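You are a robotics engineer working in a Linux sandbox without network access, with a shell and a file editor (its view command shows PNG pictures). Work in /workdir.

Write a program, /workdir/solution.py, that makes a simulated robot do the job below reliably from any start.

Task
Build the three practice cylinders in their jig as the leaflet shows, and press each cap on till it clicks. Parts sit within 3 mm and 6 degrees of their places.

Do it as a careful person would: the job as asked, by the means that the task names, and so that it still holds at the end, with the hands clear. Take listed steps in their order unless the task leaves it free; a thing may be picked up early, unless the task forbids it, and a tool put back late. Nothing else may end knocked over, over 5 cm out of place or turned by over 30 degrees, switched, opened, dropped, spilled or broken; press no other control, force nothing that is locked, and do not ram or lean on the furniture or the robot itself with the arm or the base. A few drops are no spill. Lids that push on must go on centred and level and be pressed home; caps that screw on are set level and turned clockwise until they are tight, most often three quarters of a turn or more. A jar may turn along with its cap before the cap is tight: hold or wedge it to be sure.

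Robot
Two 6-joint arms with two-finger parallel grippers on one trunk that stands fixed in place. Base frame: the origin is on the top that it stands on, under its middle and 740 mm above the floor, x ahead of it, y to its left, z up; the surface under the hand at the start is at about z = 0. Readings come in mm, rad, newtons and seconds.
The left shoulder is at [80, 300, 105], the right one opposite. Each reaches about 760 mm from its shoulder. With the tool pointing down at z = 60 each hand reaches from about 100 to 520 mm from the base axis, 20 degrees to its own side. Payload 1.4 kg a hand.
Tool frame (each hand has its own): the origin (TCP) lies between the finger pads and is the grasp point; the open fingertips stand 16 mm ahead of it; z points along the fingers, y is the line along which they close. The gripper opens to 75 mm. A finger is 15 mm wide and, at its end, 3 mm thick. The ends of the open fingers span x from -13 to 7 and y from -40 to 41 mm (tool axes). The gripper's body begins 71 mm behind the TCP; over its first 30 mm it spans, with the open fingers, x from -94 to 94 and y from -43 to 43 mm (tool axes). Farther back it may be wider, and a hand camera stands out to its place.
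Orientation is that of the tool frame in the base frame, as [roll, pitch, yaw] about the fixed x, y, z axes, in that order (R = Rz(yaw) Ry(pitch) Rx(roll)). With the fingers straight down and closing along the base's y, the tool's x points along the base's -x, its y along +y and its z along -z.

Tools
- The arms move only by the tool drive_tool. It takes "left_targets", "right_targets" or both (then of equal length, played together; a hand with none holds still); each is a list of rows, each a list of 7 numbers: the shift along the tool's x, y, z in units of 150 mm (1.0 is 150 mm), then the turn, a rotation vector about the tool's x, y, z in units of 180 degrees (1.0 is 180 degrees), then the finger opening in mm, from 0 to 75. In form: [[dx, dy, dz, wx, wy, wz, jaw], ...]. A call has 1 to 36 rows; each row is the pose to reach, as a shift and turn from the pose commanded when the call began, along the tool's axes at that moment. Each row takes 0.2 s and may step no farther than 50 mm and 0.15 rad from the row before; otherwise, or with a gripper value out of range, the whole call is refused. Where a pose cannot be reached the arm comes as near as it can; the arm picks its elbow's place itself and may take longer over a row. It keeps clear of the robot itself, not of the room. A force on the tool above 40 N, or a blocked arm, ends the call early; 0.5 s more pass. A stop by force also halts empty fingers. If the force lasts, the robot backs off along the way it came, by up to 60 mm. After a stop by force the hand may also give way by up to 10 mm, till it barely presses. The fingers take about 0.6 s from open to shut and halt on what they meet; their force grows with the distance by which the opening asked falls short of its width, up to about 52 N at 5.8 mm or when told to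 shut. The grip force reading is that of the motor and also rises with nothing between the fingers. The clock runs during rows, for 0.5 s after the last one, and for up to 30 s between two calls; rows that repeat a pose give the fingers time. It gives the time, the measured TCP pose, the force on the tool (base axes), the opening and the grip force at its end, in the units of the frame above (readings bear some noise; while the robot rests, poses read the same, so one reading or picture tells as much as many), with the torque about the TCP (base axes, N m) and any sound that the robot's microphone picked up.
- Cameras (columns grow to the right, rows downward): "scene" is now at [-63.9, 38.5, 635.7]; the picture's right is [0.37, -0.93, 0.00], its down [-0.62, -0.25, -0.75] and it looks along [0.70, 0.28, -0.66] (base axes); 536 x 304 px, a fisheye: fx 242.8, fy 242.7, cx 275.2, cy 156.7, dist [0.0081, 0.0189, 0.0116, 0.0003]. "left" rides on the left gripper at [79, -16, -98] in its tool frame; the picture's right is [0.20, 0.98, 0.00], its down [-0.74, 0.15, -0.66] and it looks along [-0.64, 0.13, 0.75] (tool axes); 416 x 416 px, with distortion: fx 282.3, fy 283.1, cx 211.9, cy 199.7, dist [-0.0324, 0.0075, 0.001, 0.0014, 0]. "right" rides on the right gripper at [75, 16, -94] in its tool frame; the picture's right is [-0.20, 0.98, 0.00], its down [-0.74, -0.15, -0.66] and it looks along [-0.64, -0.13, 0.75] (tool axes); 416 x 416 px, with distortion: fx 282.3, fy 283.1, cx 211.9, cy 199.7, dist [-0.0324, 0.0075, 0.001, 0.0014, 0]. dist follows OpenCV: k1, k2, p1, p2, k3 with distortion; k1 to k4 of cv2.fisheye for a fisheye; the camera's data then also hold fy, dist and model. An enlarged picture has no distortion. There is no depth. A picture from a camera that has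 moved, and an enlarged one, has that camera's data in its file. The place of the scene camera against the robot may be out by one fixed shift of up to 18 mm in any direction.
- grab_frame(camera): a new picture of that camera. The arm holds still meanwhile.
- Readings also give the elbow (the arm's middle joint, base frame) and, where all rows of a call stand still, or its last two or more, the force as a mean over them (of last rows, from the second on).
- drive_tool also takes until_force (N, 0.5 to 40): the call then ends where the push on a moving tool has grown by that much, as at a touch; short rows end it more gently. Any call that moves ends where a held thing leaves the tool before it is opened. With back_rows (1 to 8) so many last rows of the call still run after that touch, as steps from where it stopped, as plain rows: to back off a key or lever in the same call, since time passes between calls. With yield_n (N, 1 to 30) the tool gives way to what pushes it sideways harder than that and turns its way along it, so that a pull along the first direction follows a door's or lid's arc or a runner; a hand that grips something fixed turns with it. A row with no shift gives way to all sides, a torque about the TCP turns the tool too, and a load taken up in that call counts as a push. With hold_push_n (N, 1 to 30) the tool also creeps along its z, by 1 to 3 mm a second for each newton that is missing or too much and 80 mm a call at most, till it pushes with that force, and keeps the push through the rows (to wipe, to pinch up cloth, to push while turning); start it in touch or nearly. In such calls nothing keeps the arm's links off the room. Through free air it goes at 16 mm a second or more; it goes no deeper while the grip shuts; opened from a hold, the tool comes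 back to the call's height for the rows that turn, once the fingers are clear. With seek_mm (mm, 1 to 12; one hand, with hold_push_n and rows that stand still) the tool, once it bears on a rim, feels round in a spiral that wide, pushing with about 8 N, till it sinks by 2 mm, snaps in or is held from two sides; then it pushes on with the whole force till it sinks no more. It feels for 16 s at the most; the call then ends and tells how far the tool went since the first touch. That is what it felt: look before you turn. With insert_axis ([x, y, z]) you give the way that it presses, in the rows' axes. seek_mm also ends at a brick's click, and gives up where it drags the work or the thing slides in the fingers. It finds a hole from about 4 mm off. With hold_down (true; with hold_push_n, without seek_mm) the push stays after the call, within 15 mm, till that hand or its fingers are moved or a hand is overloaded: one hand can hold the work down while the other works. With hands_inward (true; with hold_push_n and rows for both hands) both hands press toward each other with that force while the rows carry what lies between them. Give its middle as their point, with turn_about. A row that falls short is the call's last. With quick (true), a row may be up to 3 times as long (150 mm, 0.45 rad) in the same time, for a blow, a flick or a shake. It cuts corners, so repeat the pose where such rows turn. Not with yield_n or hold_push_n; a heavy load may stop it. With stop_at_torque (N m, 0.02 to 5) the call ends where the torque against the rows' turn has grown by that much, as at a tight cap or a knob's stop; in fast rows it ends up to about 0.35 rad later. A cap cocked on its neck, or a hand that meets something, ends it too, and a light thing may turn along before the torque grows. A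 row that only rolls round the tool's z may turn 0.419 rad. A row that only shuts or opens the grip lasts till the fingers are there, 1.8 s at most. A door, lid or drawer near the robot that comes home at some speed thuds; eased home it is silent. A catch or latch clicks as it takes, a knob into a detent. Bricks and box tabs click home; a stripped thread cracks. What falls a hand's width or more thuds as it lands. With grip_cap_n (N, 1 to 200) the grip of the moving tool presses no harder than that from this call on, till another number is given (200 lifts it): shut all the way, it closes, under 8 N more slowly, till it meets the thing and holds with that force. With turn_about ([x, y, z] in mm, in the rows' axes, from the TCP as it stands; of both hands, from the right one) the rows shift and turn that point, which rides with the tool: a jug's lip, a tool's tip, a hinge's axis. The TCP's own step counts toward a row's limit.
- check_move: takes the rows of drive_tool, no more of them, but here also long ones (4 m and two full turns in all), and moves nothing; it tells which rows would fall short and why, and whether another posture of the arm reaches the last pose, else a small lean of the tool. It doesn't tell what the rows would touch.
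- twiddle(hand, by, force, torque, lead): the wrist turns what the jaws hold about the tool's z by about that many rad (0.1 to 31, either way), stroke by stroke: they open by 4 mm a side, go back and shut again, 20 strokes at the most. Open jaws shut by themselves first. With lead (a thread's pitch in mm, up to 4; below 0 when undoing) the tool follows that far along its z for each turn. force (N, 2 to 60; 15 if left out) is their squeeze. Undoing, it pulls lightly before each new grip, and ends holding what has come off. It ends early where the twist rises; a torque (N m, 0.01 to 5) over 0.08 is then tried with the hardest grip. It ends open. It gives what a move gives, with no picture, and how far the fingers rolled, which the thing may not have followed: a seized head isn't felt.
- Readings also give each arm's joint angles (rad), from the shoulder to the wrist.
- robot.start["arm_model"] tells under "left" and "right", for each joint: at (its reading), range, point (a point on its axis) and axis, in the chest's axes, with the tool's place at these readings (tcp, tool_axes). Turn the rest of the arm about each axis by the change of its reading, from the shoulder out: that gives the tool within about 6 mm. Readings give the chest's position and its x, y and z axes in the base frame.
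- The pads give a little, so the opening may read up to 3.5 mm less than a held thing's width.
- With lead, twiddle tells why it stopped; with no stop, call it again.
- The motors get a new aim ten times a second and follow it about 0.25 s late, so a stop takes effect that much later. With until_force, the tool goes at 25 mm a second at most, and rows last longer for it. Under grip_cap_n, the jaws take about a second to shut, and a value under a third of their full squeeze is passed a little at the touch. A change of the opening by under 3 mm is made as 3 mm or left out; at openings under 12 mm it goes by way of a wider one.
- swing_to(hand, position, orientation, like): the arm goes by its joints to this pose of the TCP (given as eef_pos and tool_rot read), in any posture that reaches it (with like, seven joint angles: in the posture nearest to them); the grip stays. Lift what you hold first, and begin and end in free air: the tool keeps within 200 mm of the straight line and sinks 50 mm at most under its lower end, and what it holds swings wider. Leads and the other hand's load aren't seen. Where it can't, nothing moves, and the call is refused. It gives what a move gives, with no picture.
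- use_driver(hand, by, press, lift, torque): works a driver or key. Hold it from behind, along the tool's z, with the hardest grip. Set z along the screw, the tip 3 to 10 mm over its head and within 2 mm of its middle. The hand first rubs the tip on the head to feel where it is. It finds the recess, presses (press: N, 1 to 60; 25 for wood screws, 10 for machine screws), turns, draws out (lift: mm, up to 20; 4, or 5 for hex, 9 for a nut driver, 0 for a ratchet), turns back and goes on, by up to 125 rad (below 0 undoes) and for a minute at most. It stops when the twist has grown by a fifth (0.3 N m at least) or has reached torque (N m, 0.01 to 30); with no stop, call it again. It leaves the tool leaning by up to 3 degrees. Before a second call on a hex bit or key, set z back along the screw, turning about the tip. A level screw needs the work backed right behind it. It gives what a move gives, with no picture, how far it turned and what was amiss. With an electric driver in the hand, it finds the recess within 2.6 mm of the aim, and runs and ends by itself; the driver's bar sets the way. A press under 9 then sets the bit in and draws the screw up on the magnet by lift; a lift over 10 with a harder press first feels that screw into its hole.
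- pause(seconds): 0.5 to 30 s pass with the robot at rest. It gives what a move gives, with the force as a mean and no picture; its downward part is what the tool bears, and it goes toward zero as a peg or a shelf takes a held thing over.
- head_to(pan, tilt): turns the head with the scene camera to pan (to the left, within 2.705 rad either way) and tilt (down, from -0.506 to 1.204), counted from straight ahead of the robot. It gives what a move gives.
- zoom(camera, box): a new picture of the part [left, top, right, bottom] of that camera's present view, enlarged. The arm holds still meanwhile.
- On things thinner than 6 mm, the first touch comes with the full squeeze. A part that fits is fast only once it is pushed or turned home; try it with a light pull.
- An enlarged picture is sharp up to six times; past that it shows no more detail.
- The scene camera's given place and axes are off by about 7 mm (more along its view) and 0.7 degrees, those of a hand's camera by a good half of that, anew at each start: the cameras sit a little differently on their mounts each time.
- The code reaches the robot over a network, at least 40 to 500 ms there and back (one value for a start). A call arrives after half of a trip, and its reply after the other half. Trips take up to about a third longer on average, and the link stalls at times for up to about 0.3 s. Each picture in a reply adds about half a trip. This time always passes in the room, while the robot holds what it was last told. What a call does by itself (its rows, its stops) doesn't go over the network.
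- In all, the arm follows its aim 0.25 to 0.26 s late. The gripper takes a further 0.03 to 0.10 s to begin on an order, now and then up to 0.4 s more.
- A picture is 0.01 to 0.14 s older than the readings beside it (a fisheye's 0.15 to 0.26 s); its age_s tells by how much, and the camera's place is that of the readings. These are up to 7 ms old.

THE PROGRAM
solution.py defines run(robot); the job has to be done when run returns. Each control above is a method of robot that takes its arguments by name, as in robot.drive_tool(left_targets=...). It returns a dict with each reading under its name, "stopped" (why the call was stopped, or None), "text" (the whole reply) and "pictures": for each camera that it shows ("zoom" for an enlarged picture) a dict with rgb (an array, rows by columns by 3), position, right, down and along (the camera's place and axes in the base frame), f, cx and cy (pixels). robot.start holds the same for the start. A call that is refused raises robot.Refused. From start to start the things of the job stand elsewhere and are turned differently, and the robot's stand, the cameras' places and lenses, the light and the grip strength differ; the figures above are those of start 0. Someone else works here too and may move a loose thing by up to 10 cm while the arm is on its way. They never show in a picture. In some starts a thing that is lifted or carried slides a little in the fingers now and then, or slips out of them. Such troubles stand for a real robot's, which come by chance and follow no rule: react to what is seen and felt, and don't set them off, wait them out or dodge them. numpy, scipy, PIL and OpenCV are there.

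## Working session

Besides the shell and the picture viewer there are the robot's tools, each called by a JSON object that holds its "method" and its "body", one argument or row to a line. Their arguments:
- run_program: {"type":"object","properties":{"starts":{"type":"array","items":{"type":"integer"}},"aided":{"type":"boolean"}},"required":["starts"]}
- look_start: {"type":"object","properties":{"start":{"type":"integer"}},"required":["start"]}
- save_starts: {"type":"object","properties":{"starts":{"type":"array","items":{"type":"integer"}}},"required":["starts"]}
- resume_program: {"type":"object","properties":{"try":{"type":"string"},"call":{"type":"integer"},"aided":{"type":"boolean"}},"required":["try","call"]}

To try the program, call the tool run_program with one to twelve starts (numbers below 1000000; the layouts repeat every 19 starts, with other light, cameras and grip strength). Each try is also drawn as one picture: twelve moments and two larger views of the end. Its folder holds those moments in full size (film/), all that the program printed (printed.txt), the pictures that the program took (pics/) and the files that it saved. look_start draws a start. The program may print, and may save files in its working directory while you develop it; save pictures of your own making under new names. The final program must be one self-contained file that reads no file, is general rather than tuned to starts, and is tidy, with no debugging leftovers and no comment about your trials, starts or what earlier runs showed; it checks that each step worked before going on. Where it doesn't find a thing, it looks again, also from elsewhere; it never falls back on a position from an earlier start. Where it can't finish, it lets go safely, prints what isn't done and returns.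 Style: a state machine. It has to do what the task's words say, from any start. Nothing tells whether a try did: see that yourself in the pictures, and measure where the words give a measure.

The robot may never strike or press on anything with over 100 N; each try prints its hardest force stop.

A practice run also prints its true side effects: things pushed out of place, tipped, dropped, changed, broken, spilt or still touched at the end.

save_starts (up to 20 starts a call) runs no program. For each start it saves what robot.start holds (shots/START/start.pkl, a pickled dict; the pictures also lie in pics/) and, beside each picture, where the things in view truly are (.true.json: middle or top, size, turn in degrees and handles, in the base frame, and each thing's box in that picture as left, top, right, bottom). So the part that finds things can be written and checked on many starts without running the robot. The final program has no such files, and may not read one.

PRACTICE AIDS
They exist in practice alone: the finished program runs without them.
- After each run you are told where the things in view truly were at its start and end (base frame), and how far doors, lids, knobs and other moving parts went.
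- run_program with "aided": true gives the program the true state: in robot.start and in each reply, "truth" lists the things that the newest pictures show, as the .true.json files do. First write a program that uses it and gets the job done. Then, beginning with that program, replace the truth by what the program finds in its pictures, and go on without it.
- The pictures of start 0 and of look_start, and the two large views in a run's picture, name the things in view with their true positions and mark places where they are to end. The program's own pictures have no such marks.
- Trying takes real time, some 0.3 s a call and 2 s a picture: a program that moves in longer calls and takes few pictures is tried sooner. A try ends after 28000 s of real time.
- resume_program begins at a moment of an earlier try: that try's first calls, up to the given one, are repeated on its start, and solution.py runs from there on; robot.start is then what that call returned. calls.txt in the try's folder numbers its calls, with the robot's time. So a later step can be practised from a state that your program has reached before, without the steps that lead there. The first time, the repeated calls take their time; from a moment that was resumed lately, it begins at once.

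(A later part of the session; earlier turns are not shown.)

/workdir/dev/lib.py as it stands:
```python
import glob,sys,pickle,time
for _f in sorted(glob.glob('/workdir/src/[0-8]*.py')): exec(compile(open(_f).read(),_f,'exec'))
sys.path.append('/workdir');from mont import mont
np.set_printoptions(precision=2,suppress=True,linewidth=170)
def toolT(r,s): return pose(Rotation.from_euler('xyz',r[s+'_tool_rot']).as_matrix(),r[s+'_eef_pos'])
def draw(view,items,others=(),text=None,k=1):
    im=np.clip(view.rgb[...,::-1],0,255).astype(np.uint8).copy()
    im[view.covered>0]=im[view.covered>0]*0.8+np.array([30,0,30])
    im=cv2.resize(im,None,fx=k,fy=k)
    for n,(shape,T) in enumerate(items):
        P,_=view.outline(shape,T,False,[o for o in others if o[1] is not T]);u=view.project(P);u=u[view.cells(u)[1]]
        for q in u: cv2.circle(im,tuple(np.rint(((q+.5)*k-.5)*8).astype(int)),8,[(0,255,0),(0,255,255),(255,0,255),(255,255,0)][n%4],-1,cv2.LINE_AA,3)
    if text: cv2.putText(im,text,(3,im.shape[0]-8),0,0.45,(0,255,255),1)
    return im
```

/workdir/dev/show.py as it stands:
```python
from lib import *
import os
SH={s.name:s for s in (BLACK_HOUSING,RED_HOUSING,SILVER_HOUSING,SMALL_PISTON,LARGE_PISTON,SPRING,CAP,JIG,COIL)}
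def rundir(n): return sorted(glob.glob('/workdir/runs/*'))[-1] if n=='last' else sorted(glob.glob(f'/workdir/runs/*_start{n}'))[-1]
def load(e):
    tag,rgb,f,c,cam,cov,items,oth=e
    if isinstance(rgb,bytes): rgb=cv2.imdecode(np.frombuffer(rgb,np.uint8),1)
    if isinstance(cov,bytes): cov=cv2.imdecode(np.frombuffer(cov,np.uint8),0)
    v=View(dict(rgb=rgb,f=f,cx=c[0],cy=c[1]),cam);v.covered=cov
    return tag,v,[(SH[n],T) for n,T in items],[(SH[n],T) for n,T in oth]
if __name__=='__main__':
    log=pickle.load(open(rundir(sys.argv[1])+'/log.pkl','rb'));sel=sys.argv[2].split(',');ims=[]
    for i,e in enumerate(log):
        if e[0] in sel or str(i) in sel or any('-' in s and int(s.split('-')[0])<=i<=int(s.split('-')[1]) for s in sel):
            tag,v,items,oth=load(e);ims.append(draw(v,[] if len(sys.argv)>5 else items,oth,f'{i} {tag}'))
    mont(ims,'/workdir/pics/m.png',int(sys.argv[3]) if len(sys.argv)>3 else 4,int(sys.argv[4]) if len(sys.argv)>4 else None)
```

```bash
cd /workdir; cat > dev/ep.sh <<'E'
#!/bin/bash
# ep.sh RUNDIR T0 T1 [pattern to drop]
awk -v a=$2 -v b=$3 '{t=substr($1,2)+0; if(t>=a&&t<=b)print}' runs/$1*/notes.txt | grep -v -E "${4:-   mv |  fit |REHEARSE|CHOOSE| parts |  foot}" | sed -E 's/array\(//g; s/ +/ /g' | cut -c1-${W:-170}
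E
chmod +x dev/ep.sh; grep -h "DROPTRUTH.*piston" runs/026*/notes.txt | cut -c1-170; dev/ep.sh 026_start5 190 560 | head -120
```

```text
[251] DROPTRUTH lift small piston hand [285. 181. 101.] [([287.0, 179.0, 19.0], 0)] []
[303] DROPTRUTH lift large piston hand [424.  98. 101.] [([429.0, 97.0, 19.0], 0)] []
[354] DROPTRUTH lift large piston hand [182. 229. 104.] [([204.0, 194.0, 9.0], 103)] []
[231] DROPTRUTH lift large piston hand [ 405. -116.  102.] [([417.0, -177.0, 9.0], 103)] []
[332] DROPTRUTH lift large piston hand [ 263. -204.  102.] [([297.0, -201.0, 9.0], 103)] []
[377] DROPTRUTH lift small piston hand [264. -23. 107.] [([280.0, -25.0, 15.0], 71)] []
[224] DROPTRUTH lift large piston hand [176.  19. 103.] [([214.0, 21.0, 9.0], 103)] []
[268] DROPTRUTH lift small piston hand [402. 249. 104.] [([364.0, 256.0, 8.0], 99)] []
[322] DROPTRUTH lift large piston hand [181. 179. 104.] [([215.0, 179.0, 9.0], 103)] []
[267] DROPTRUTH lift large piston hand [443. 406. 102.] [([454.0, 413.0, 19.0], 0)] []
[288] DROPTRUTH lift large piston hand [454. 413.  98.] [([442.0, 450.0, 9.0], 103)] []
[393] DROPTRUTH lift small piston hand [384.  25. 102.] [([402.0, 58.0, 8.0], 99), ([283.0, 39.0, 28.0], 0)] []
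[190] locate measure_held #46 silver housing sup 0.93 cl 0.81 124 d [0.2 0.1 0.7] tilt [-0.2 0.1] silver
[190] ALIGN
[194] INSERT
[196] RELEASE
[199] CHECK
[200] locate is_at #52 silver housing sup 0.96 cl 0.71 171 d [0.5 0.4 0.4] tilt [-0.2 -0.1] silver
[200] ===== large piston of the silver cylinder [174.7 23.2] right [10. 75. 10. -0.] 0.00 cost 0.02 spot None
[208] APPROACH
[216] restance large piston of the silver cylinder [174.7 23.2] right [10. 75. 10. -0.] 0.00 cost 0.01 spot None
[216] GRASP
[216] locate grasp #54 large piston sup 0.99 cl 0.67 100 d [-0.3 -1.3 3.2] tilt [0. 0.1] black
[218] locate grasp #55 large piston sup 0.98 cl 0.69 98 d [-0.2 1.1 0.4] tilt [-0.1 -0. ] black
[224] DROPTRUTH lift large piston hand [176. 19. 103.] [([214.0, 21.0, 9.0], 103)] []
[224] SEEK
[234] make_out #56 at [174.6 25.6 19. ] None
[234] fallen #57 [(219, 15, 9, 0.5)]
[234] make_out #58 at [218.8 15.1 9. ] ([219.5, 16.7, 9.2]), [ 9.2, -3.1, -2.5]))
[234] ===== small piston of the black cylinder [404.7 244.5] left [ 10. -15. 10. -0.] 0.00 cost 0.02 spot None
[234] APPROACH
[260] restance small piston of the black cylinder [404.7 244.5] left [ 10. -15. 10. -0.] 0.00 cost 0.01 spot None
[260] GRASP
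[260] locate grasp #60 small piston sup 0.90 cl 0.76 87 d [ 0.9 1.1 -1.5] tilt [-0.1 -0.3] silver
[262] locate grasp #61 small piston sup 0.87 cl 0.74 87 d [ 0.2 -0.6 -0.4] tilt [-0.1 -0.2] silver
[268] DROPTRUTH lift small piston hand [402. 249. 104.] [([364.0, 256.0, 8.0], 99)] []
[268] SEEK
[269] make_out #62 at [405.7 244.9 19. ] None
[269] fallen #63 [(366, 252, 8, 0.55), (388, 252, 20, 0.29)]
[269] make_out #64 at [366.2 252.1 7.6] None
[269] make_out #65 at [387.7 251.9 19.6] None
[290] make_out #66 at [405.7 244.9 19. ] None
[290] fallen #67 [(367, 252, 8, 0.55), (385, 256, 8, 0.21)]
[290] make_out #68 at [367.1 252.4 7.6] ([364.8, 252. , 8.4]), [-9.7, 1.4, -2. ]))
[290] ===== large piston of the red cylinder [159.3 203.7] left [ 5. -0. 5. -0.] 0.00 cost 1.20 spot None
[290] APPROACH
[313] restance large piston of the red cylinder [159.3 203.7] left [ 5. -15. 5. -0.] 0.00 cost 0.49 spot None
[313] GRASP
[313] locate grasp #70 large piston sup 0.96 cl 0.68 98 d [ 0.3 -0.5 -1.3] tilt [ 0.2 -0.1] black
[314] locate grasp #71 large piston sup 0.95 cl 0.70 100 d [ 0.4 0.6 -0.3] tilt [-0. -0.] black
[322] DROPTRUTH lift large piston hand [181. 179. 104.] [([215.0, 179.0, 9.0], 103)] []
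[322] SEEK
[324] make_out #72 at [184.4 180.2 19. ] None
[324] fallen #73 [(216, 172, 9, 0.43), (286, 73, 21, 0.36)]
[324] make_out #74 at [216.1 172.4 9. ] ([214.1, 173.2, 9.2]), [ 7.6, -6.1, -2.2]))
[324] ===== small piston of the black cylinder [383.2 249.3] left [-70. -8.3 -30. -90. ] 0.00 cost 20.81 spot [310. 220. 0.]
[324] APPROACH
[359] restance small piston of the black cylinder [383.2 249.3] left [-70. -8.3 -30. -90. ] 0.00 cost 20.81 spot [310. 220. 0.]
[359] GRASP
[359] locate grasp #76 small piston sup 0.94 cl 0.46 86 d [-6.6 0.4 4.1] tilt [-56.4 6.4] silver
[361] locate grasp #77 small piston sup 0.88 cl 0.78 88 d [-2.9 -1. 1.6] tilt [-56.3 7. ] silver
[365] CARRY
[372] locate measure_held #78 small piston sup 0.50 cl 0.25 8 d [ 1.6 -0.4 -0.6] tilt [ 0.9 37.3] silver
[372] !! carry Trouble('the small piston has shifted in the fingers')
[372] PUT_ASIDE
[376] SET_DOWN
[377] LET_GO
[384] SEEK
[387] !! seek Trouble('the left arm fell short')
[387] SURVEY
[389] !! survey Trouble('the left arm fell short')
[389] SURVEY
[392] !! survey Trouble('the left arm fell short')
[392] SURVEY
[394] !! survey Trouble('the left arm fell short')
[394] SURVEY
[400] ===== small piston of the black cylinder [542.8 155.4] left [25. -0. 25. -0.] 0.00 cost 3.14 spot None
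[400] APPROACH
[420] restance small piston of the black cylinder [542.8 155.4] left [25. -0. 25. -0.] 0.00 cost 3.23 spot None
[420] GRASP
[420] locate grasp #88 small piston sup 0.52 cl 0.27 85 d [ 2.2 1.8 -2.3] tilt [ 1.7 -0. ] silver
[420] !! grasp Trouble('the small piston does not show plainly')
[420] SURVEY
[425] ===== small piston of the black cylinder [633. -61.2] right [50. 30. 50. 60.] 0.00 cost 14.87 spot [310. 140. 0.]
[425] APPROACH
[450] !! approach Trouble('the small piston is not where it was')
[450] SURVEY
[455] ===== small piston of the black cylinder [623.2 140.6] left [ 40. -0. 40. -75.] 0.00 cost 8.76 spot [ 190. -120. 0.]
[455] APPROACH
[476] !! approach Trouble('the small piston is not where it was')
[476] SURVEY
[480] ===== small piston of the black cylinder [609.9 83.4] left [ 40. -0. 40. -75.] 0.00 cost 7.99 spot [ 190. -120. 0.]
[480] APPROACH
[503] !! approach Trouble('the small piston is not where it was')
[503] SURVEY
[508] ===== large piston of the red cylinder [199.6 184.8] right [ 70. -39. 50. 15.] 0.00 cost 11.54 spot [ 470. -200. 0.]
[508] blocked 1
[508] ===== large piston of the red cylinder [199.6 184.8] left [ 70. -39. 50. -30.] 0.00 cost 14.89 spot [430. 100. 0.]
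[508] blocked 1
[508] ===== large piston of the red cylinder [199.6 184.8] right [ 80. -39. 50. 15.] 0.00 cost 16.11 spot [ 470. -200. 0.]
[508] blocked 1
[508] ===== large piston of the red cylinder [199.6 184.8] left [ 80. -39. 50. -30.] 0.00 cost 16.11 spot [430. 100. 0.]
[508] APPROACH
[539] restance large piston of the red cylinder [199.6 184.8] left [ 80. -39. 50. -30.] 0.00 cost 16.21 spot [430. 100. 0.]
[539] GRASP
[539] locate grasp #122 large piston sup 0.91 cl 0.65 78 d [ 1.6 -0.2 -4.5] tilt [ 42.5 -35.9] black
[540] locate grasp #123 large piston sup 0.85 cl 0.64 81 d [0.2 0.1 0.9] tilt [ 42.4 -35.9] black
[544] CARRY
[550] locate measure_held #124 large piston sup 0.89 cl 0.68 53 d [-1.8 1.1 0.9] tilt [ 26.4 -15.6] None
[550] SET_DOWN
[551] LET_GO
[558] SEEK
[560] make_out #125 at [431.8 99.3 19. ] ([432.6, 101.8, 28.6]), [ 0., 0., 10.]))
[560] ===== large piston of the red cylinder [432.6 101.8] left [ 10. -30. 10. -0.] 0.00 cost 0.02 spot None
[560] APPROACH
```

```bash
cd /workdir; W=200 dev/ep.sh 026_start5 360 400 "XXX" | head -40; cd dev; python3 show.py 5 76,77,78,124 4 330
```

```text
[361] mv grasp/move 3 err [-0.3 -0.3 0.3] F [1.2 0.3 1. ] w 28.30 
[361] locate grasp #77 small piston sup 0.88 cl 0.78 88 d [-2.9 -1. 1.6] tilt [-56.3 7. ] silver
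[364] mv grasp/lower 6 err [0.5 0.2 0.4] F [1.6 0.9 0.4] w 28.30 
[365] mv grasp/grip 1 err [-0.2 0.3 -0.6] F [ 2.6 -0.5 0.4] w 8.60 
[365] CARRY
[366] mv carry/move 5 err [ 0.2 0. -1.1] F [ 0.2 0.2 -1.9] w 8.60 
[372] mv carry/move 23 err [-1.2 -1. 0.9] F [ 1.9 -1.3 0.8] w 8.60 
[372] locate measure_held #78 small piston sup 0.50 cl 0.25 8 d [ 1.6 -0.4 -0.6] tilt [ 0.9 37.3] silver
[372] !! carry Trouble('the small piston has shifted in the fingers')
[372] PUT_ASIDE
[373] mv lift_clear/move 1 err [-0.1 0. -0.1] F [ 2.5 -1. 0.7] w 8.60 
[376] mv put_aside/move 12 err [ 0.4 0. -0.8] F [ 1. -3.4 0.3] w 8.60 
[376] SET_DOWN
[377] mv set_down/move 3 err [0.1 0.4 2. ] F [ 1.3 -2. 1.4] w 8.60 
[377] LET_GO
[380] mv let_go/lower 13 err [ 0.5 0.1 14.1] F [-3.5 3.5 0.4] w 8.60 stopped in row 9 (left hand): the force on the tool changed by as much as was asked; the commanded pose now li 
[381] mv let_go/lower 8 err [ 0.9 0.5 14.1] F [-0.1 -1.6 0.1] w 8.60 stopped in row 3 (left hand): the force on the tool changed by as much as was asked; the commanded pose now li 
[382] mv let_go/lower 8 err [ 0.9 0.5 14.1] F [-0.8 -0.8 -0.3] w 8.60 stopped in row 4 (left hand): the force on the tool changed by as much as was asked; the commanded pose now li 
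[383] mv let_go/grip 1 err [-0.5 -0.9 0.1] F [-3. 4.6 -0.6] w 27.60 
[384] mv let_go/move 3 err [ 0.6 0.8 -2.3] F [-1.3 1.5 -1.9] w 27.60 
[384] SEEK
[387] mv look_down/move 27 err [ 51.3 -45. -20.6] F [-3.4 4.5 -2.8] w 74.80 ['left hand out of reach, approached as far as the arm can: row 8 (row 8: joint 4 at its end (1 is at the shoulder); short b
[387] !! seek Trouble('the left arm fell short')
[387] SURVEY
[388] mv park/move 30 err [ 145.7 -316.2 -210.1] F [ 5.6 -6. 0.8] w 74.80 ['left hand out of reach, approached as far as the arm can: row 4 (row 4: joint 4 at its end (1 is at the shoulder); short by 
[389] mv park/move 34 err [ 175.9 -313.2 -226.8] F [ 3.8 -3.9 0.8] w 74.80 ['left hand out of reach, approached as far as the arm can: row 3 (row 3: joint 4 at its end (1 is at the shoulder); short by
[389] !! survey Trouble('the left arm fell short')
[389] SURVEY
[391] mv park/move 30 err [ 164.7 -289.9 -210.7] F [-0.4 1.1 -1.9] w 74.80 ['left hand out of reach, approached as far as the arm can: row 4 (row 4: joint 4 at its end (1 is at the shoulder); short by
[392] mv park/move 31 err [ 176.3 -269.3 -207.3] F [-0.5 1.1 -3.1] w 74.80 ['left hand out of reach, approached as far as the arm can: row 4 (row 4: joint 4 at its end (1 is at the shoulder); short by
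[392] !! survey Trouble('the left arm fell short')
[392] SURVEY
[394] mv park/move 30 err [ 169.7 -240.7 -193.9] F [ 1.5 -1.5 -1.3] w 74.80 ['left hand out of reach, approached as far as the arm can: row 5 (row 5: joint 4 at its end (1 is at the shoulder); short b
[394] !! survey Trouble('the left arm fell short')
[394] SURVEY
[400] mv park/move 28 err [-4.3 0.2 8.5] F [ 0.1 -1.2 -2. ] w 74.80 
[400] parts survey #86 [('cap', 486, -100, 0.86), ('cap', 292, -296, 0.85), ('cap', 97, -130, 0.8), ('spring', 208, -182, 0.75), ('spring', 279, -32, 0.7), ('spring', 240, -80, 0.69), ('spring', 466, 
[400] CHOOSE
[400] ===== small piston of the black cylinder [542.8 155.4] left [25. -0. 25. -0.] 0.00 cost 3.14 spot None
[400] REHEARSE
```

View /workdir/pics/m.png

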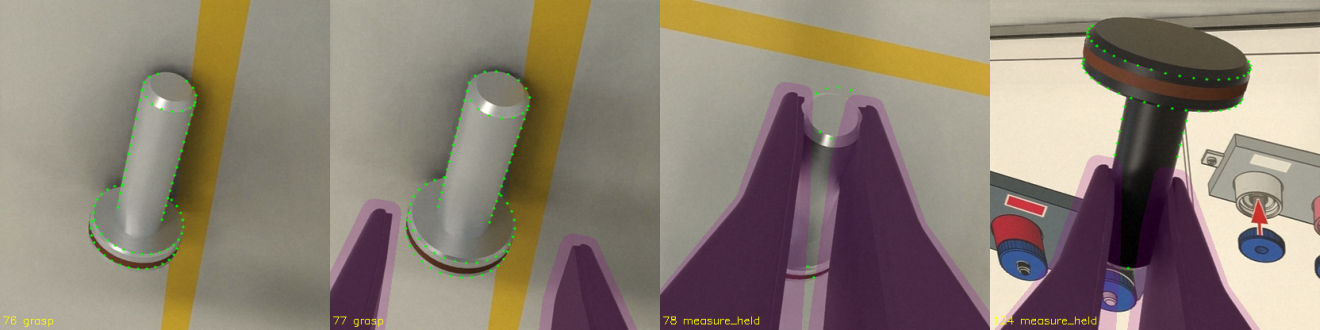

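```bash
cd /workdir; grep -A0 "look_down/move" runs/026_start5/notes.txt | sed -n 6,7p | cut -c1-900; grep -B3 "seek Trouble('the left arm fell" runs/026_start9/notes.txt | cut -c1-700; grep -n "^ *[0-9]*" runs/026_start5/calls.txt | awk '{print}' | sed -n 255,262p | cut -c1-200
```

```text
--
[234]    mv look_down/move 21 err [-3.9  1.5  0. ] F [ 0.9 -0.8  2.1] w 75.00  
[786] !! grasp Trouble('the small piston does not show plainly')
[786] SEEK
[788]    mv look_down/move 7 err [ 40.2 -30.5 -47.3] F [-4.1  0.4 -1.9] w 75.00  ['left hand out of reach, approached as far as the arm can: row 2 (row 2: joint 4 at its end (1 is at the shoulder); short by 11.0 mm and 0.0 rad)']
[788] !! seek Trouble('the left arm fell short')
255:255 426.3 s zoom
256:256 426.5 s zoom
257:257 426.6 s zoom
258:258 426.8 s zoom
259:259 427.0 s zoom
260:260 427.1 s zoom
261:261 427.3 s zoom
262:262 445.8 s check_move
```

```bash
cd /workdir; dev/ep.sh 026_start9 393 1000 | grep -v "restance\|APPROACH\|GRASP\|CARRY" | head -90
```

```text
[393] DROPTRUTH lift small piston hand [384. 25. 102.] [([402.0, 58.0, 8.0], 99), ([283.0, 39.0, 28.0], 0)] []
[393] SEEK
[395] make_out #90 at [390.2 27.9 19. ] None
[395] fallen #91 [(409, 67, 8, 0.6), (394, 77, 20, 0.25), (368, -37, 8, 0.22)]
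[395] make_out #92 at [408.9 66.7 7.6] ([409.9, 65.7, 8. ]), [ 3.9, 9. , -1.7]))
[395] ===== small piston of the black cylinder [402.5 48.5] left [ 80. 66.7 50. -14.7] 0.00 cost 16.11 spot [450. 220. 0.]
[395] blocked 1
[395] ===== small piston of the black cylinder [402.5 48.5] left [ 90. 66.7 50. -14.7] 0.00 cost 22.51 spot [450. 220. 0.]
[429] locate grasp #94 small piston sup 0.90 cl 0.72 71 d [-1.1 -3.2 6.5] tilt [20.9 52.2] silver
[431] locate grasp #95 small piston sup 0.93 cl 0.74 71 d [0.4 0.4 0.3] tilt [20.9 52.2] silver
[442] locate measure_held #96 small piston sup 0.89 cl 0.74 45 d [ 0.2 -0.6 0.7] tilt [35.9 -8.3] silver
[442] SET_DOWN
[444] LET_GO
[450] SEEK
[452] make_out #97 at [450.1 218.1 19. ] ([462.2, 215.6, 18.9]), [ 9.5, -2.3, -2. ]))
[452] ===== small piston of the black cylinder [444.2 220. ] right [ -90. -148.7 -30. -44.7] 0.00 cost 40.12 spot [290. -80. 0.]
[464] blocked 8
[464] ===== small piston of the black cylinder [444.2 220. ] right [ -90. -148.7 -30. 135.3] 0.00 cost 40.20 spot [290. -80. 0.]
[476] locate grasp #99 small piston sup 0.94 cl 0.75 83 d [ 2.2 2.9 -5.5] tilt [ 54.3 -14.9] silver
[478] locate grasp #100 small piston sup 0.92 cl 0.76 53 d [-1.1 1.2 0.1] tilt [ 54.3 -14.9] silver
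[483] !! grasp Trouble('the fingers missed the small piston')
[483] SEEK
[496] make_out #101 at [462.2 215.1 19.3] None
[496] fallen #102 [(477, 227, 8, 0.52), (526, 231, 31, 0.44), (559, 229, 8, 0.33), (543, 228, 8, 0.29), (514, 192, 20, 0.29)]
[496] make_out #103 at [477.3 227.4 7.6] ([480.3, 228.6, 8. ]), [ 9.1, -3.7, -1.7]))
[496] ===== small piston of the black cylinder [462.9 235.6] left [100. -6.8 50. -14.7] 0.00 cost 34.19 spot [450. 220. 0.]
[522] ===== small piston of the black cylinder [462.9 235.6] left [110. -6.8 50. -14.7] 0.00 cost 41.18 spot [450. 220. 0.]
[530] locate grasp #106 small piston sup 0.94 cl 0.78 71 d [ 1.5 -1.7 -1.3] tilt [ 52.4 -21. ] silver
[532] locate grasp #107 small piston sup 0.89 cl 0.77 70 d [ 0.5 0.2 -0.2] tilt [ 52.5 -20.9] silver
[538] !! carry Trouble('the left arm stopped: stopped in row 5 (left hand): the held thing left the tool; the commanded pose is now the measured one')
[538] SEEK
[540] make_out #108 at [462.7 233.9 19. ] None
[540] fallen #109 [(491, 230, 8, 0.59), (529, 232, 31, 0.42), (517, 124, 20, 0.3), (553, 231, 8, 0.29), (514, 210, 20, 0.28)]
[540] make_out #110 at [491.4 229.8 7.6] ([496.7, 228.1, 8.2]), [ 8.7, -4.8, -1.2]))
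[540] ===== small piston of the black cylinder [480.2 237.3] left [100. -14. 50. -14.7] 0.00 cost 33.55 spot [450. 220. 0.]
[574] locate grasp #112 small piston sup 0.89 cl 0.73 70 d [-1.8 -0.1 4.9] tilt [ 49.7 -27.3] silver
[576] locate grasp #113 small piston sup 0.87 cl 0.72 70 d [-0.6 0. -0.3] tilt [ 49.7 -27. ] silver
[582] !! grasp Trouble('the fingers do not get down round the small piston')
[582] SEEK
[585] make_out #114 at [496.6 228.3 7.5] ([500.2, 227.9, 8.2]), [ 8.7, -4.8, -1.2]))
[585] ===== small piston of the black cylinder [483.7 237.1] left [100. -13.9 50. -14.7] 0.00 cost 33.27 spot [450. 220. 0.]
[602] locate grasp #116 small piston sup 0.89 cl 0.72 70 d [-0.6 -0.7 3.8] tilt [ 49.7 -27.3] silver
[603] locate grasp #117 small piston sup 0.87 cl 0.73 70 d [-0.8 -0.8 0.2] tilt [ 49.7 -27.1] silver
[612] locate measure_held #118 small piston sup 0.77 cl 0.60 44 d [1. 0.3 0.9] tilt [ 43.5 -11.7] silver
[612] SET_DOWN
[614] LET_GO
[620] SEEK
[622] make_out #119 at [449.3 219.8 19. ] ([467.5, 218.2, 7.9]), [ 9.7, -1.8, -1.4]))
[622] ===== small piston of the black cylinder [449. 221.6] left [100. -10.4 50. -14.7] 0.00 cost 32.28 spot [450. 220. 0.]
[638] locate grasp #121 small piston sup 0.96 cl 0.77 71 d [-1.5 -0.2 4.7] tilt [ 55.5 -10. ] silver
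[640] locate grasp #122 small piston sup 0.94 cl 0.79 70 d [ 0.2 -0.5 1.2] tilt [55.5 -9.9] silver
[644] !! grasp Trouble('the fingers missed the small piston')
[644] SEEK
[646] make_out #123 at [467.4 218.3 7.3] None
[646] fallen #124 [(555, 236, 19, 0.39), (526, 130, 20, 0.35), (461, 229, 20, 0.31), (536, 194, 8, 0.3), (541, 213, 8, 0.27)]
[646] make_out #125 at [555.4 236.5 19. ] None
[646] make_out #126 at [526.1 130.1 19.6] None
[646] make_out #127 at [460.7 228.7 19.6] None
[646] make_out #128 at [535.6 194.5 7.6] ([547.1, 182.8, 8. ]), [ 2.2, 9.7, -1.4]))
[646] ===== small piston of the black cylinder [542.8 164.5] left [100. 62.1 50. -14.7] 0.00 cost 32.22 spot [450. 220. 0.]
[684] !! approach Trouble('the small piston is not where it was')
[684] SEEK
[689] make_out #129 at [547.1 182.8 8. ] None
[689] fallen #130 [(469, 232, 8, 0.46), (628, 215, 8, 0.36), (578, 144, 20, 0.31), (608, 215, 20, 0.31), (648, 216, 8, 0.31)]
[689] make_out #131 at [468.7 231.8 7.6] ([470.7, 231.8, 8. ]), [ 9. , -4.2, -1.4]))
[689] ===== small piston of the black cylinder [453.6 239.8] left [100. -10.1 50. -14.7] 0.00 cost 31.27 spot [450. 220. 0.]
[720] locate grasp #133 small piston sup 0.96 cl 0.74 70 d [ 1.1 -0.8 0.8] tilt [ 51.5 -22.6] None
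[720] !! grasp Trouble('the small piston does not show plainly')
[720] SEEK
[723] make_out #134 at [470.8 232. 8. ] ([474.8, 230.8, 7.9]), [ 9. , -4. , -1.7]))
[723] ===== small piston of the black cylinder [457.7 238.5] left [100. -9.2 50. -14.7] 0.00 cost 31.71 spot [450. 220. 0.]
[739] locate grasp #136 small piston sup 0.89 cl 0.72 73 d [-1.9 -0.6 5.3] tilt [ 51.6 -23.4] None
[739] !! grasp Trouble('the small piston does not show plainly')
[739] SEEK
[742] make_out #137 at [474.8 230.6 8.4] None
[742] fallen #138 [(555, 238, 31, 0.45), (547, 131, 8, 0.29), (575, 236, 8, 0.29), (476, 227, 8, 0.28), (543, 206, 20, 0.24)]
[742] make_out #139 at [554.8 237.5 31. ] None
[742] make_out #140 at [547.3 130.8 7.6] None
[742] make_out #141 at [574.9 236. 7.6] None
[742] make_out #142 at [475.8 227.4 7.6] ([474.7, 229.6, 8.2]), [ 9. , -4. , -1.9]))
[742] ===== small piston of the black cylinder [457.6 237.1] left [100. -8.8 50. -14.7] 0.00 cost 31.80 spot [450. 220. 0.]
[784] locate grasp #144 small piston sup 0.92 cl 0.77 73 d [-3.5 -1.9 8.3] tilt [ 51.5 -22.5] silver
[786] locate grasp #145 small piston sup 0.93 cl 0.77 70 d [ 0.8 -1.2 0.5] tilt [ 51.6 -22.6] None
[786] !! grasp Trouble('the small piston does not show plainly')
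[786] SEEK
[788] !! seek Trouble('the left arm fell short')
[788] SURVEY
[792] ===== large piston of the red cylinder [451.9 439.7] left [ 70. 110.6 50. -14.7] 0.00 cost 13.54 spot [470. 160. 0.]
[792] blocked 1
[792] ===== large piston of the red cylinder [451.9 439.7] left [ 80. 110.6 50. -14.7] 0.00 cost 16.11 spot [470. 160. 0.]
```

```bash
cd /workdir; dev/ep.sh 026_start13 231 640 | grep -v "restance\|APPROACH\|GRASP\|CARRY" | head -48; grep -B4 -A2 "passed its limit" runs/026_start13/notes.txt | cut -c1-200 | head -8; cd dev; python3 show.py 9 128,133,100,122,123,134 6 260
```

```text
[231] DROPTRUTH lift large piston hand [ 405. -116. 102.] [([417.0, -177.0, 9.0], 103)] []
[231] SEEK
[233] !! sight_jig Trouble('the jig does not show plainly')
[233] make_out #58 at [ 409.8 -104.3 19. ] None
[233] fallen #59 [(343, 3, 21, 0.2)]
[233] make_out #60 at [342.7 2.7 21. ] None
[251] make_out #61 at [ 409.8 -104.3 19. ] None
[251] fallen #62 [(419, -168, 9, 0.27), (351, -81, 9, 0.26), (324, -156, 21, 0.23), (337, -17, 21, 0.18), (357, -9, 9, 0.17)]
[251] make_out #63 at [ 419.1 -168.4 9. ] None
[251] make_out #64 at [350.7 -81.3 9. ] None
[251] make_out #65 at [ 323.6 -156.4 21. ] None
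[251] make_out #66 at [337.2 -16.9 21. ] None
[251] make_out #67 at [357.1 -8.5 9. ] None
[277] make_out #68 at [ 409.8 -104.3 19. ] None
[277] fallen #69 []
[298] make_out #70 at [ 409.8 -104.3 19. ] None
[298] fallen #71 [(417, -159, 9, 0.39), (346, -141, 21, 0.14)]
[298] make_out #72 at [ 416.8 -158.6 9. ] ([ 421.9, -168.6, 9. ]), [-2.6, -9.4, -2.4]))
[298] ===== large piston of the silver cylinder [ 267.5 -192.8] right [10. 29.5 10. -0.5] 0.00 cost 0.02 spot None
[323] locate grasp #74 large piston sup 0.97 cl 0.66 98 d [ 0.6 0.3 -0.4] tilt [0.1 0. ] black
[325] locate grasp #75 large piston sup 0.96 cl 0.68 99 d [0.3 0.5 0. ] tilt [0.1 0. ] black
[332] DROPTRUTH lift large piston hand [ 263. -204. 102.] [([297.0, -201.0, 9.0], 103)] []
[332] SEEK
[334] make_out #76 at [ 267.7 -192.9 19. ] None
[334] fallen #77 [(302, -193, 9, 0.58), (333, -157, 9, 0.29), (284, -172, 9, 0.28), (314, -131, 9, 0.18)]
[334] make_out #78 at [ 302.2 -193.5 9. ] ([ 302.1, -192.4, 9.2]), [ 9.7, 0.4, -2.5]))
[334] ===== small piston of the black cylinder [266. -16.7] left [ 10. -60.5 10. -0.5] 0.00 cost 0.02 spot None
[368] locate grasp #80 small piston sup 0.86 cl 0.67 87 d [ 1.9 -0.1 -1.1] tilt [-0.2 0.7] silver
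[370] locate grasp #81 small piston sup 0.90 cl 0.70 87 d [-0.9 -1.2 -0.1] tilt [0.1 0.2] silver
[377] DROPTRUTH lift small piston hand [264. -23. 107.] [([280.0, -25.0, 15.0], 71)] []
[377] SEEK
[386] make_out #83 at [266.7 -18.6 19. ] None
[386] fallen #84 [(283, -12, 8, 0.42), (298, -85, 20, 0.34), (283, -33, 8, 0.32), (369, -89, 8, 0.29), (298, -2, 20, 0.24)]
[386] make_out #85 at [282.7 -12.2 7.6] None
[386] make_out #86 at [297.6 -84.6 19.6] None
[386] make_out #87 at [283.2 -33.3 7.6] None
[386] make_out #88 at [368.9 -89.3 7.6] None
[386] make_out #89 at [297.9 -1.8 19.6] None
[415] make_out #90 at [266.7 -18.6 19. ] None
[415] fallen #91 [(310, -80, 8, 0.39), (273, -12, 20, 0.33), (295, -85, 20, 0.32), (294, -30, 8, 0.29), (291, -7, 8, 0.28)]
[415] make_out #92 at [310.5 -80.2 7.6] None
[415] make_out #93 at [272.7 -11.8 19.6] None
[415] make_out #94 at [294.7 -84.9 19.6] None
[415] make_out #95 at [293.6 -30.1 7.6] None
[415] make_out #96 at [290.6 -6.7 7.6] ([306.3, -0.6, 8.2]), [-9.7, -1.7, -1.9]))
[415] !! choose Trouble('no way to take the small piston')
[415] SEEK
[446] make_out #98 at [306.3 -0.6 8.2] None
[743] REHEARSE
[743] APPROACH
[747]    mv approach/move 6 err [ 2.6  0.6 -0.7] F [ 3.  -0.4  0.3] w 75.00  
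[747]  parts approach #189 []
[750]    mv approach/move 4 err [-11.9  -4.5   6.1] F [-1.3  1.2  0. ] w 28.30 stopped in row 4 (left hand): the force on the tool passed its limit at 40 N (the readings are from after the  ['stops so
[750] !! approach Trouble('the left arm stopped: stopped in row 4 (left hand): the force on the tool passed its limit at 40 N (the readings are from after the stop); the commanded pose is now the meas
[750] SURVEY
[754]    mv park/move 16 err [ 1.4 -2.2  0. ] F [ 1.2 -0.9 -2.6] w 28.30  ['stops so far: 1, the hardest at 40 N']
```

View /workdir/pics/m.png

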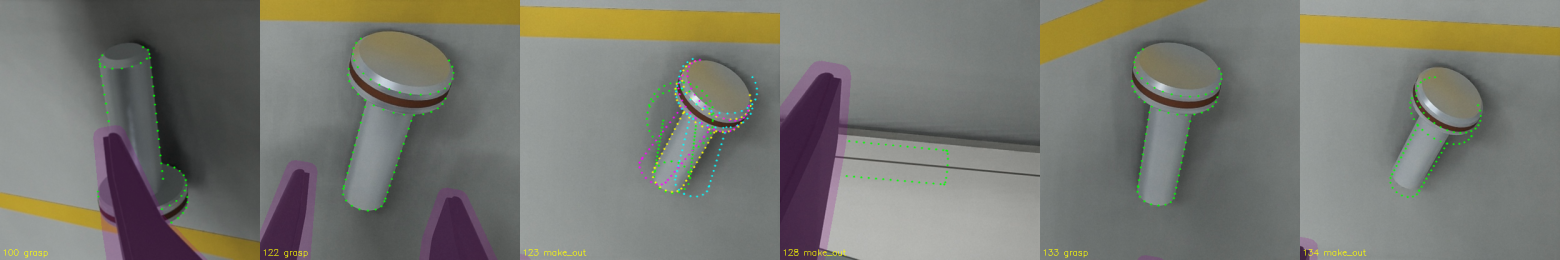

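```bash
cd /workdir; dev/ep.sh 026_start13 735 751 | head; dev/ep.sh 026_start9 576 582 XX | head; cd dev; python3 show.py 13 189,63,64,91 4 330
```

```text
[743] ===== small piston of the black cylinder [632.9 160.1] left [ 50. -0.5 50. -30.5] 0.00 cost 14.16 spot [390. 100. 0.]
[743] APPROACH
[750] !! approach Trouble('the left arm stopped: stopped in row 4 (left hand): the force on the tool passed its limit at 40 N (the readings are from after the stop); the 
[750] SURVEY
[576] mv grasp/move 2 err [ 0.7 -0.9 3. ] F [-7.6 2.4 -1.5] w 27.90 
[576] locate grasp #113 small piston sup 0.87 cl 0.72 70 d [-0.6 0. -0.3] tilt [ 49.7 -27. ] silver
[579] mv grasp/lower 6 err [0.4 0.2 8.5] F [-0.6 0.2 -0.8] w 27.90 stopped in row 6 (left hand): the force on the tool changed by as much as was asked; the commanded pose
[581] mv grasp/lower 2 err [0.3 0.4 6.1] F [-2.8 1.8 -0.4] w 27.90 stopped in row 2 (left hand): the force on the tool changed by as much as was asked; the commanded pose
[582] mv grasp/lower 2 err [0.4 0.8 4.2] F [-3.3 0.8 -0.5] w 27.90 stopped in row 2 (left hand): the force on the tool changed by as much as was asked; the commanded pose
[582] !! grasp Trouble('the fingers do not get down round the small piston')
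[582] SEEK
```

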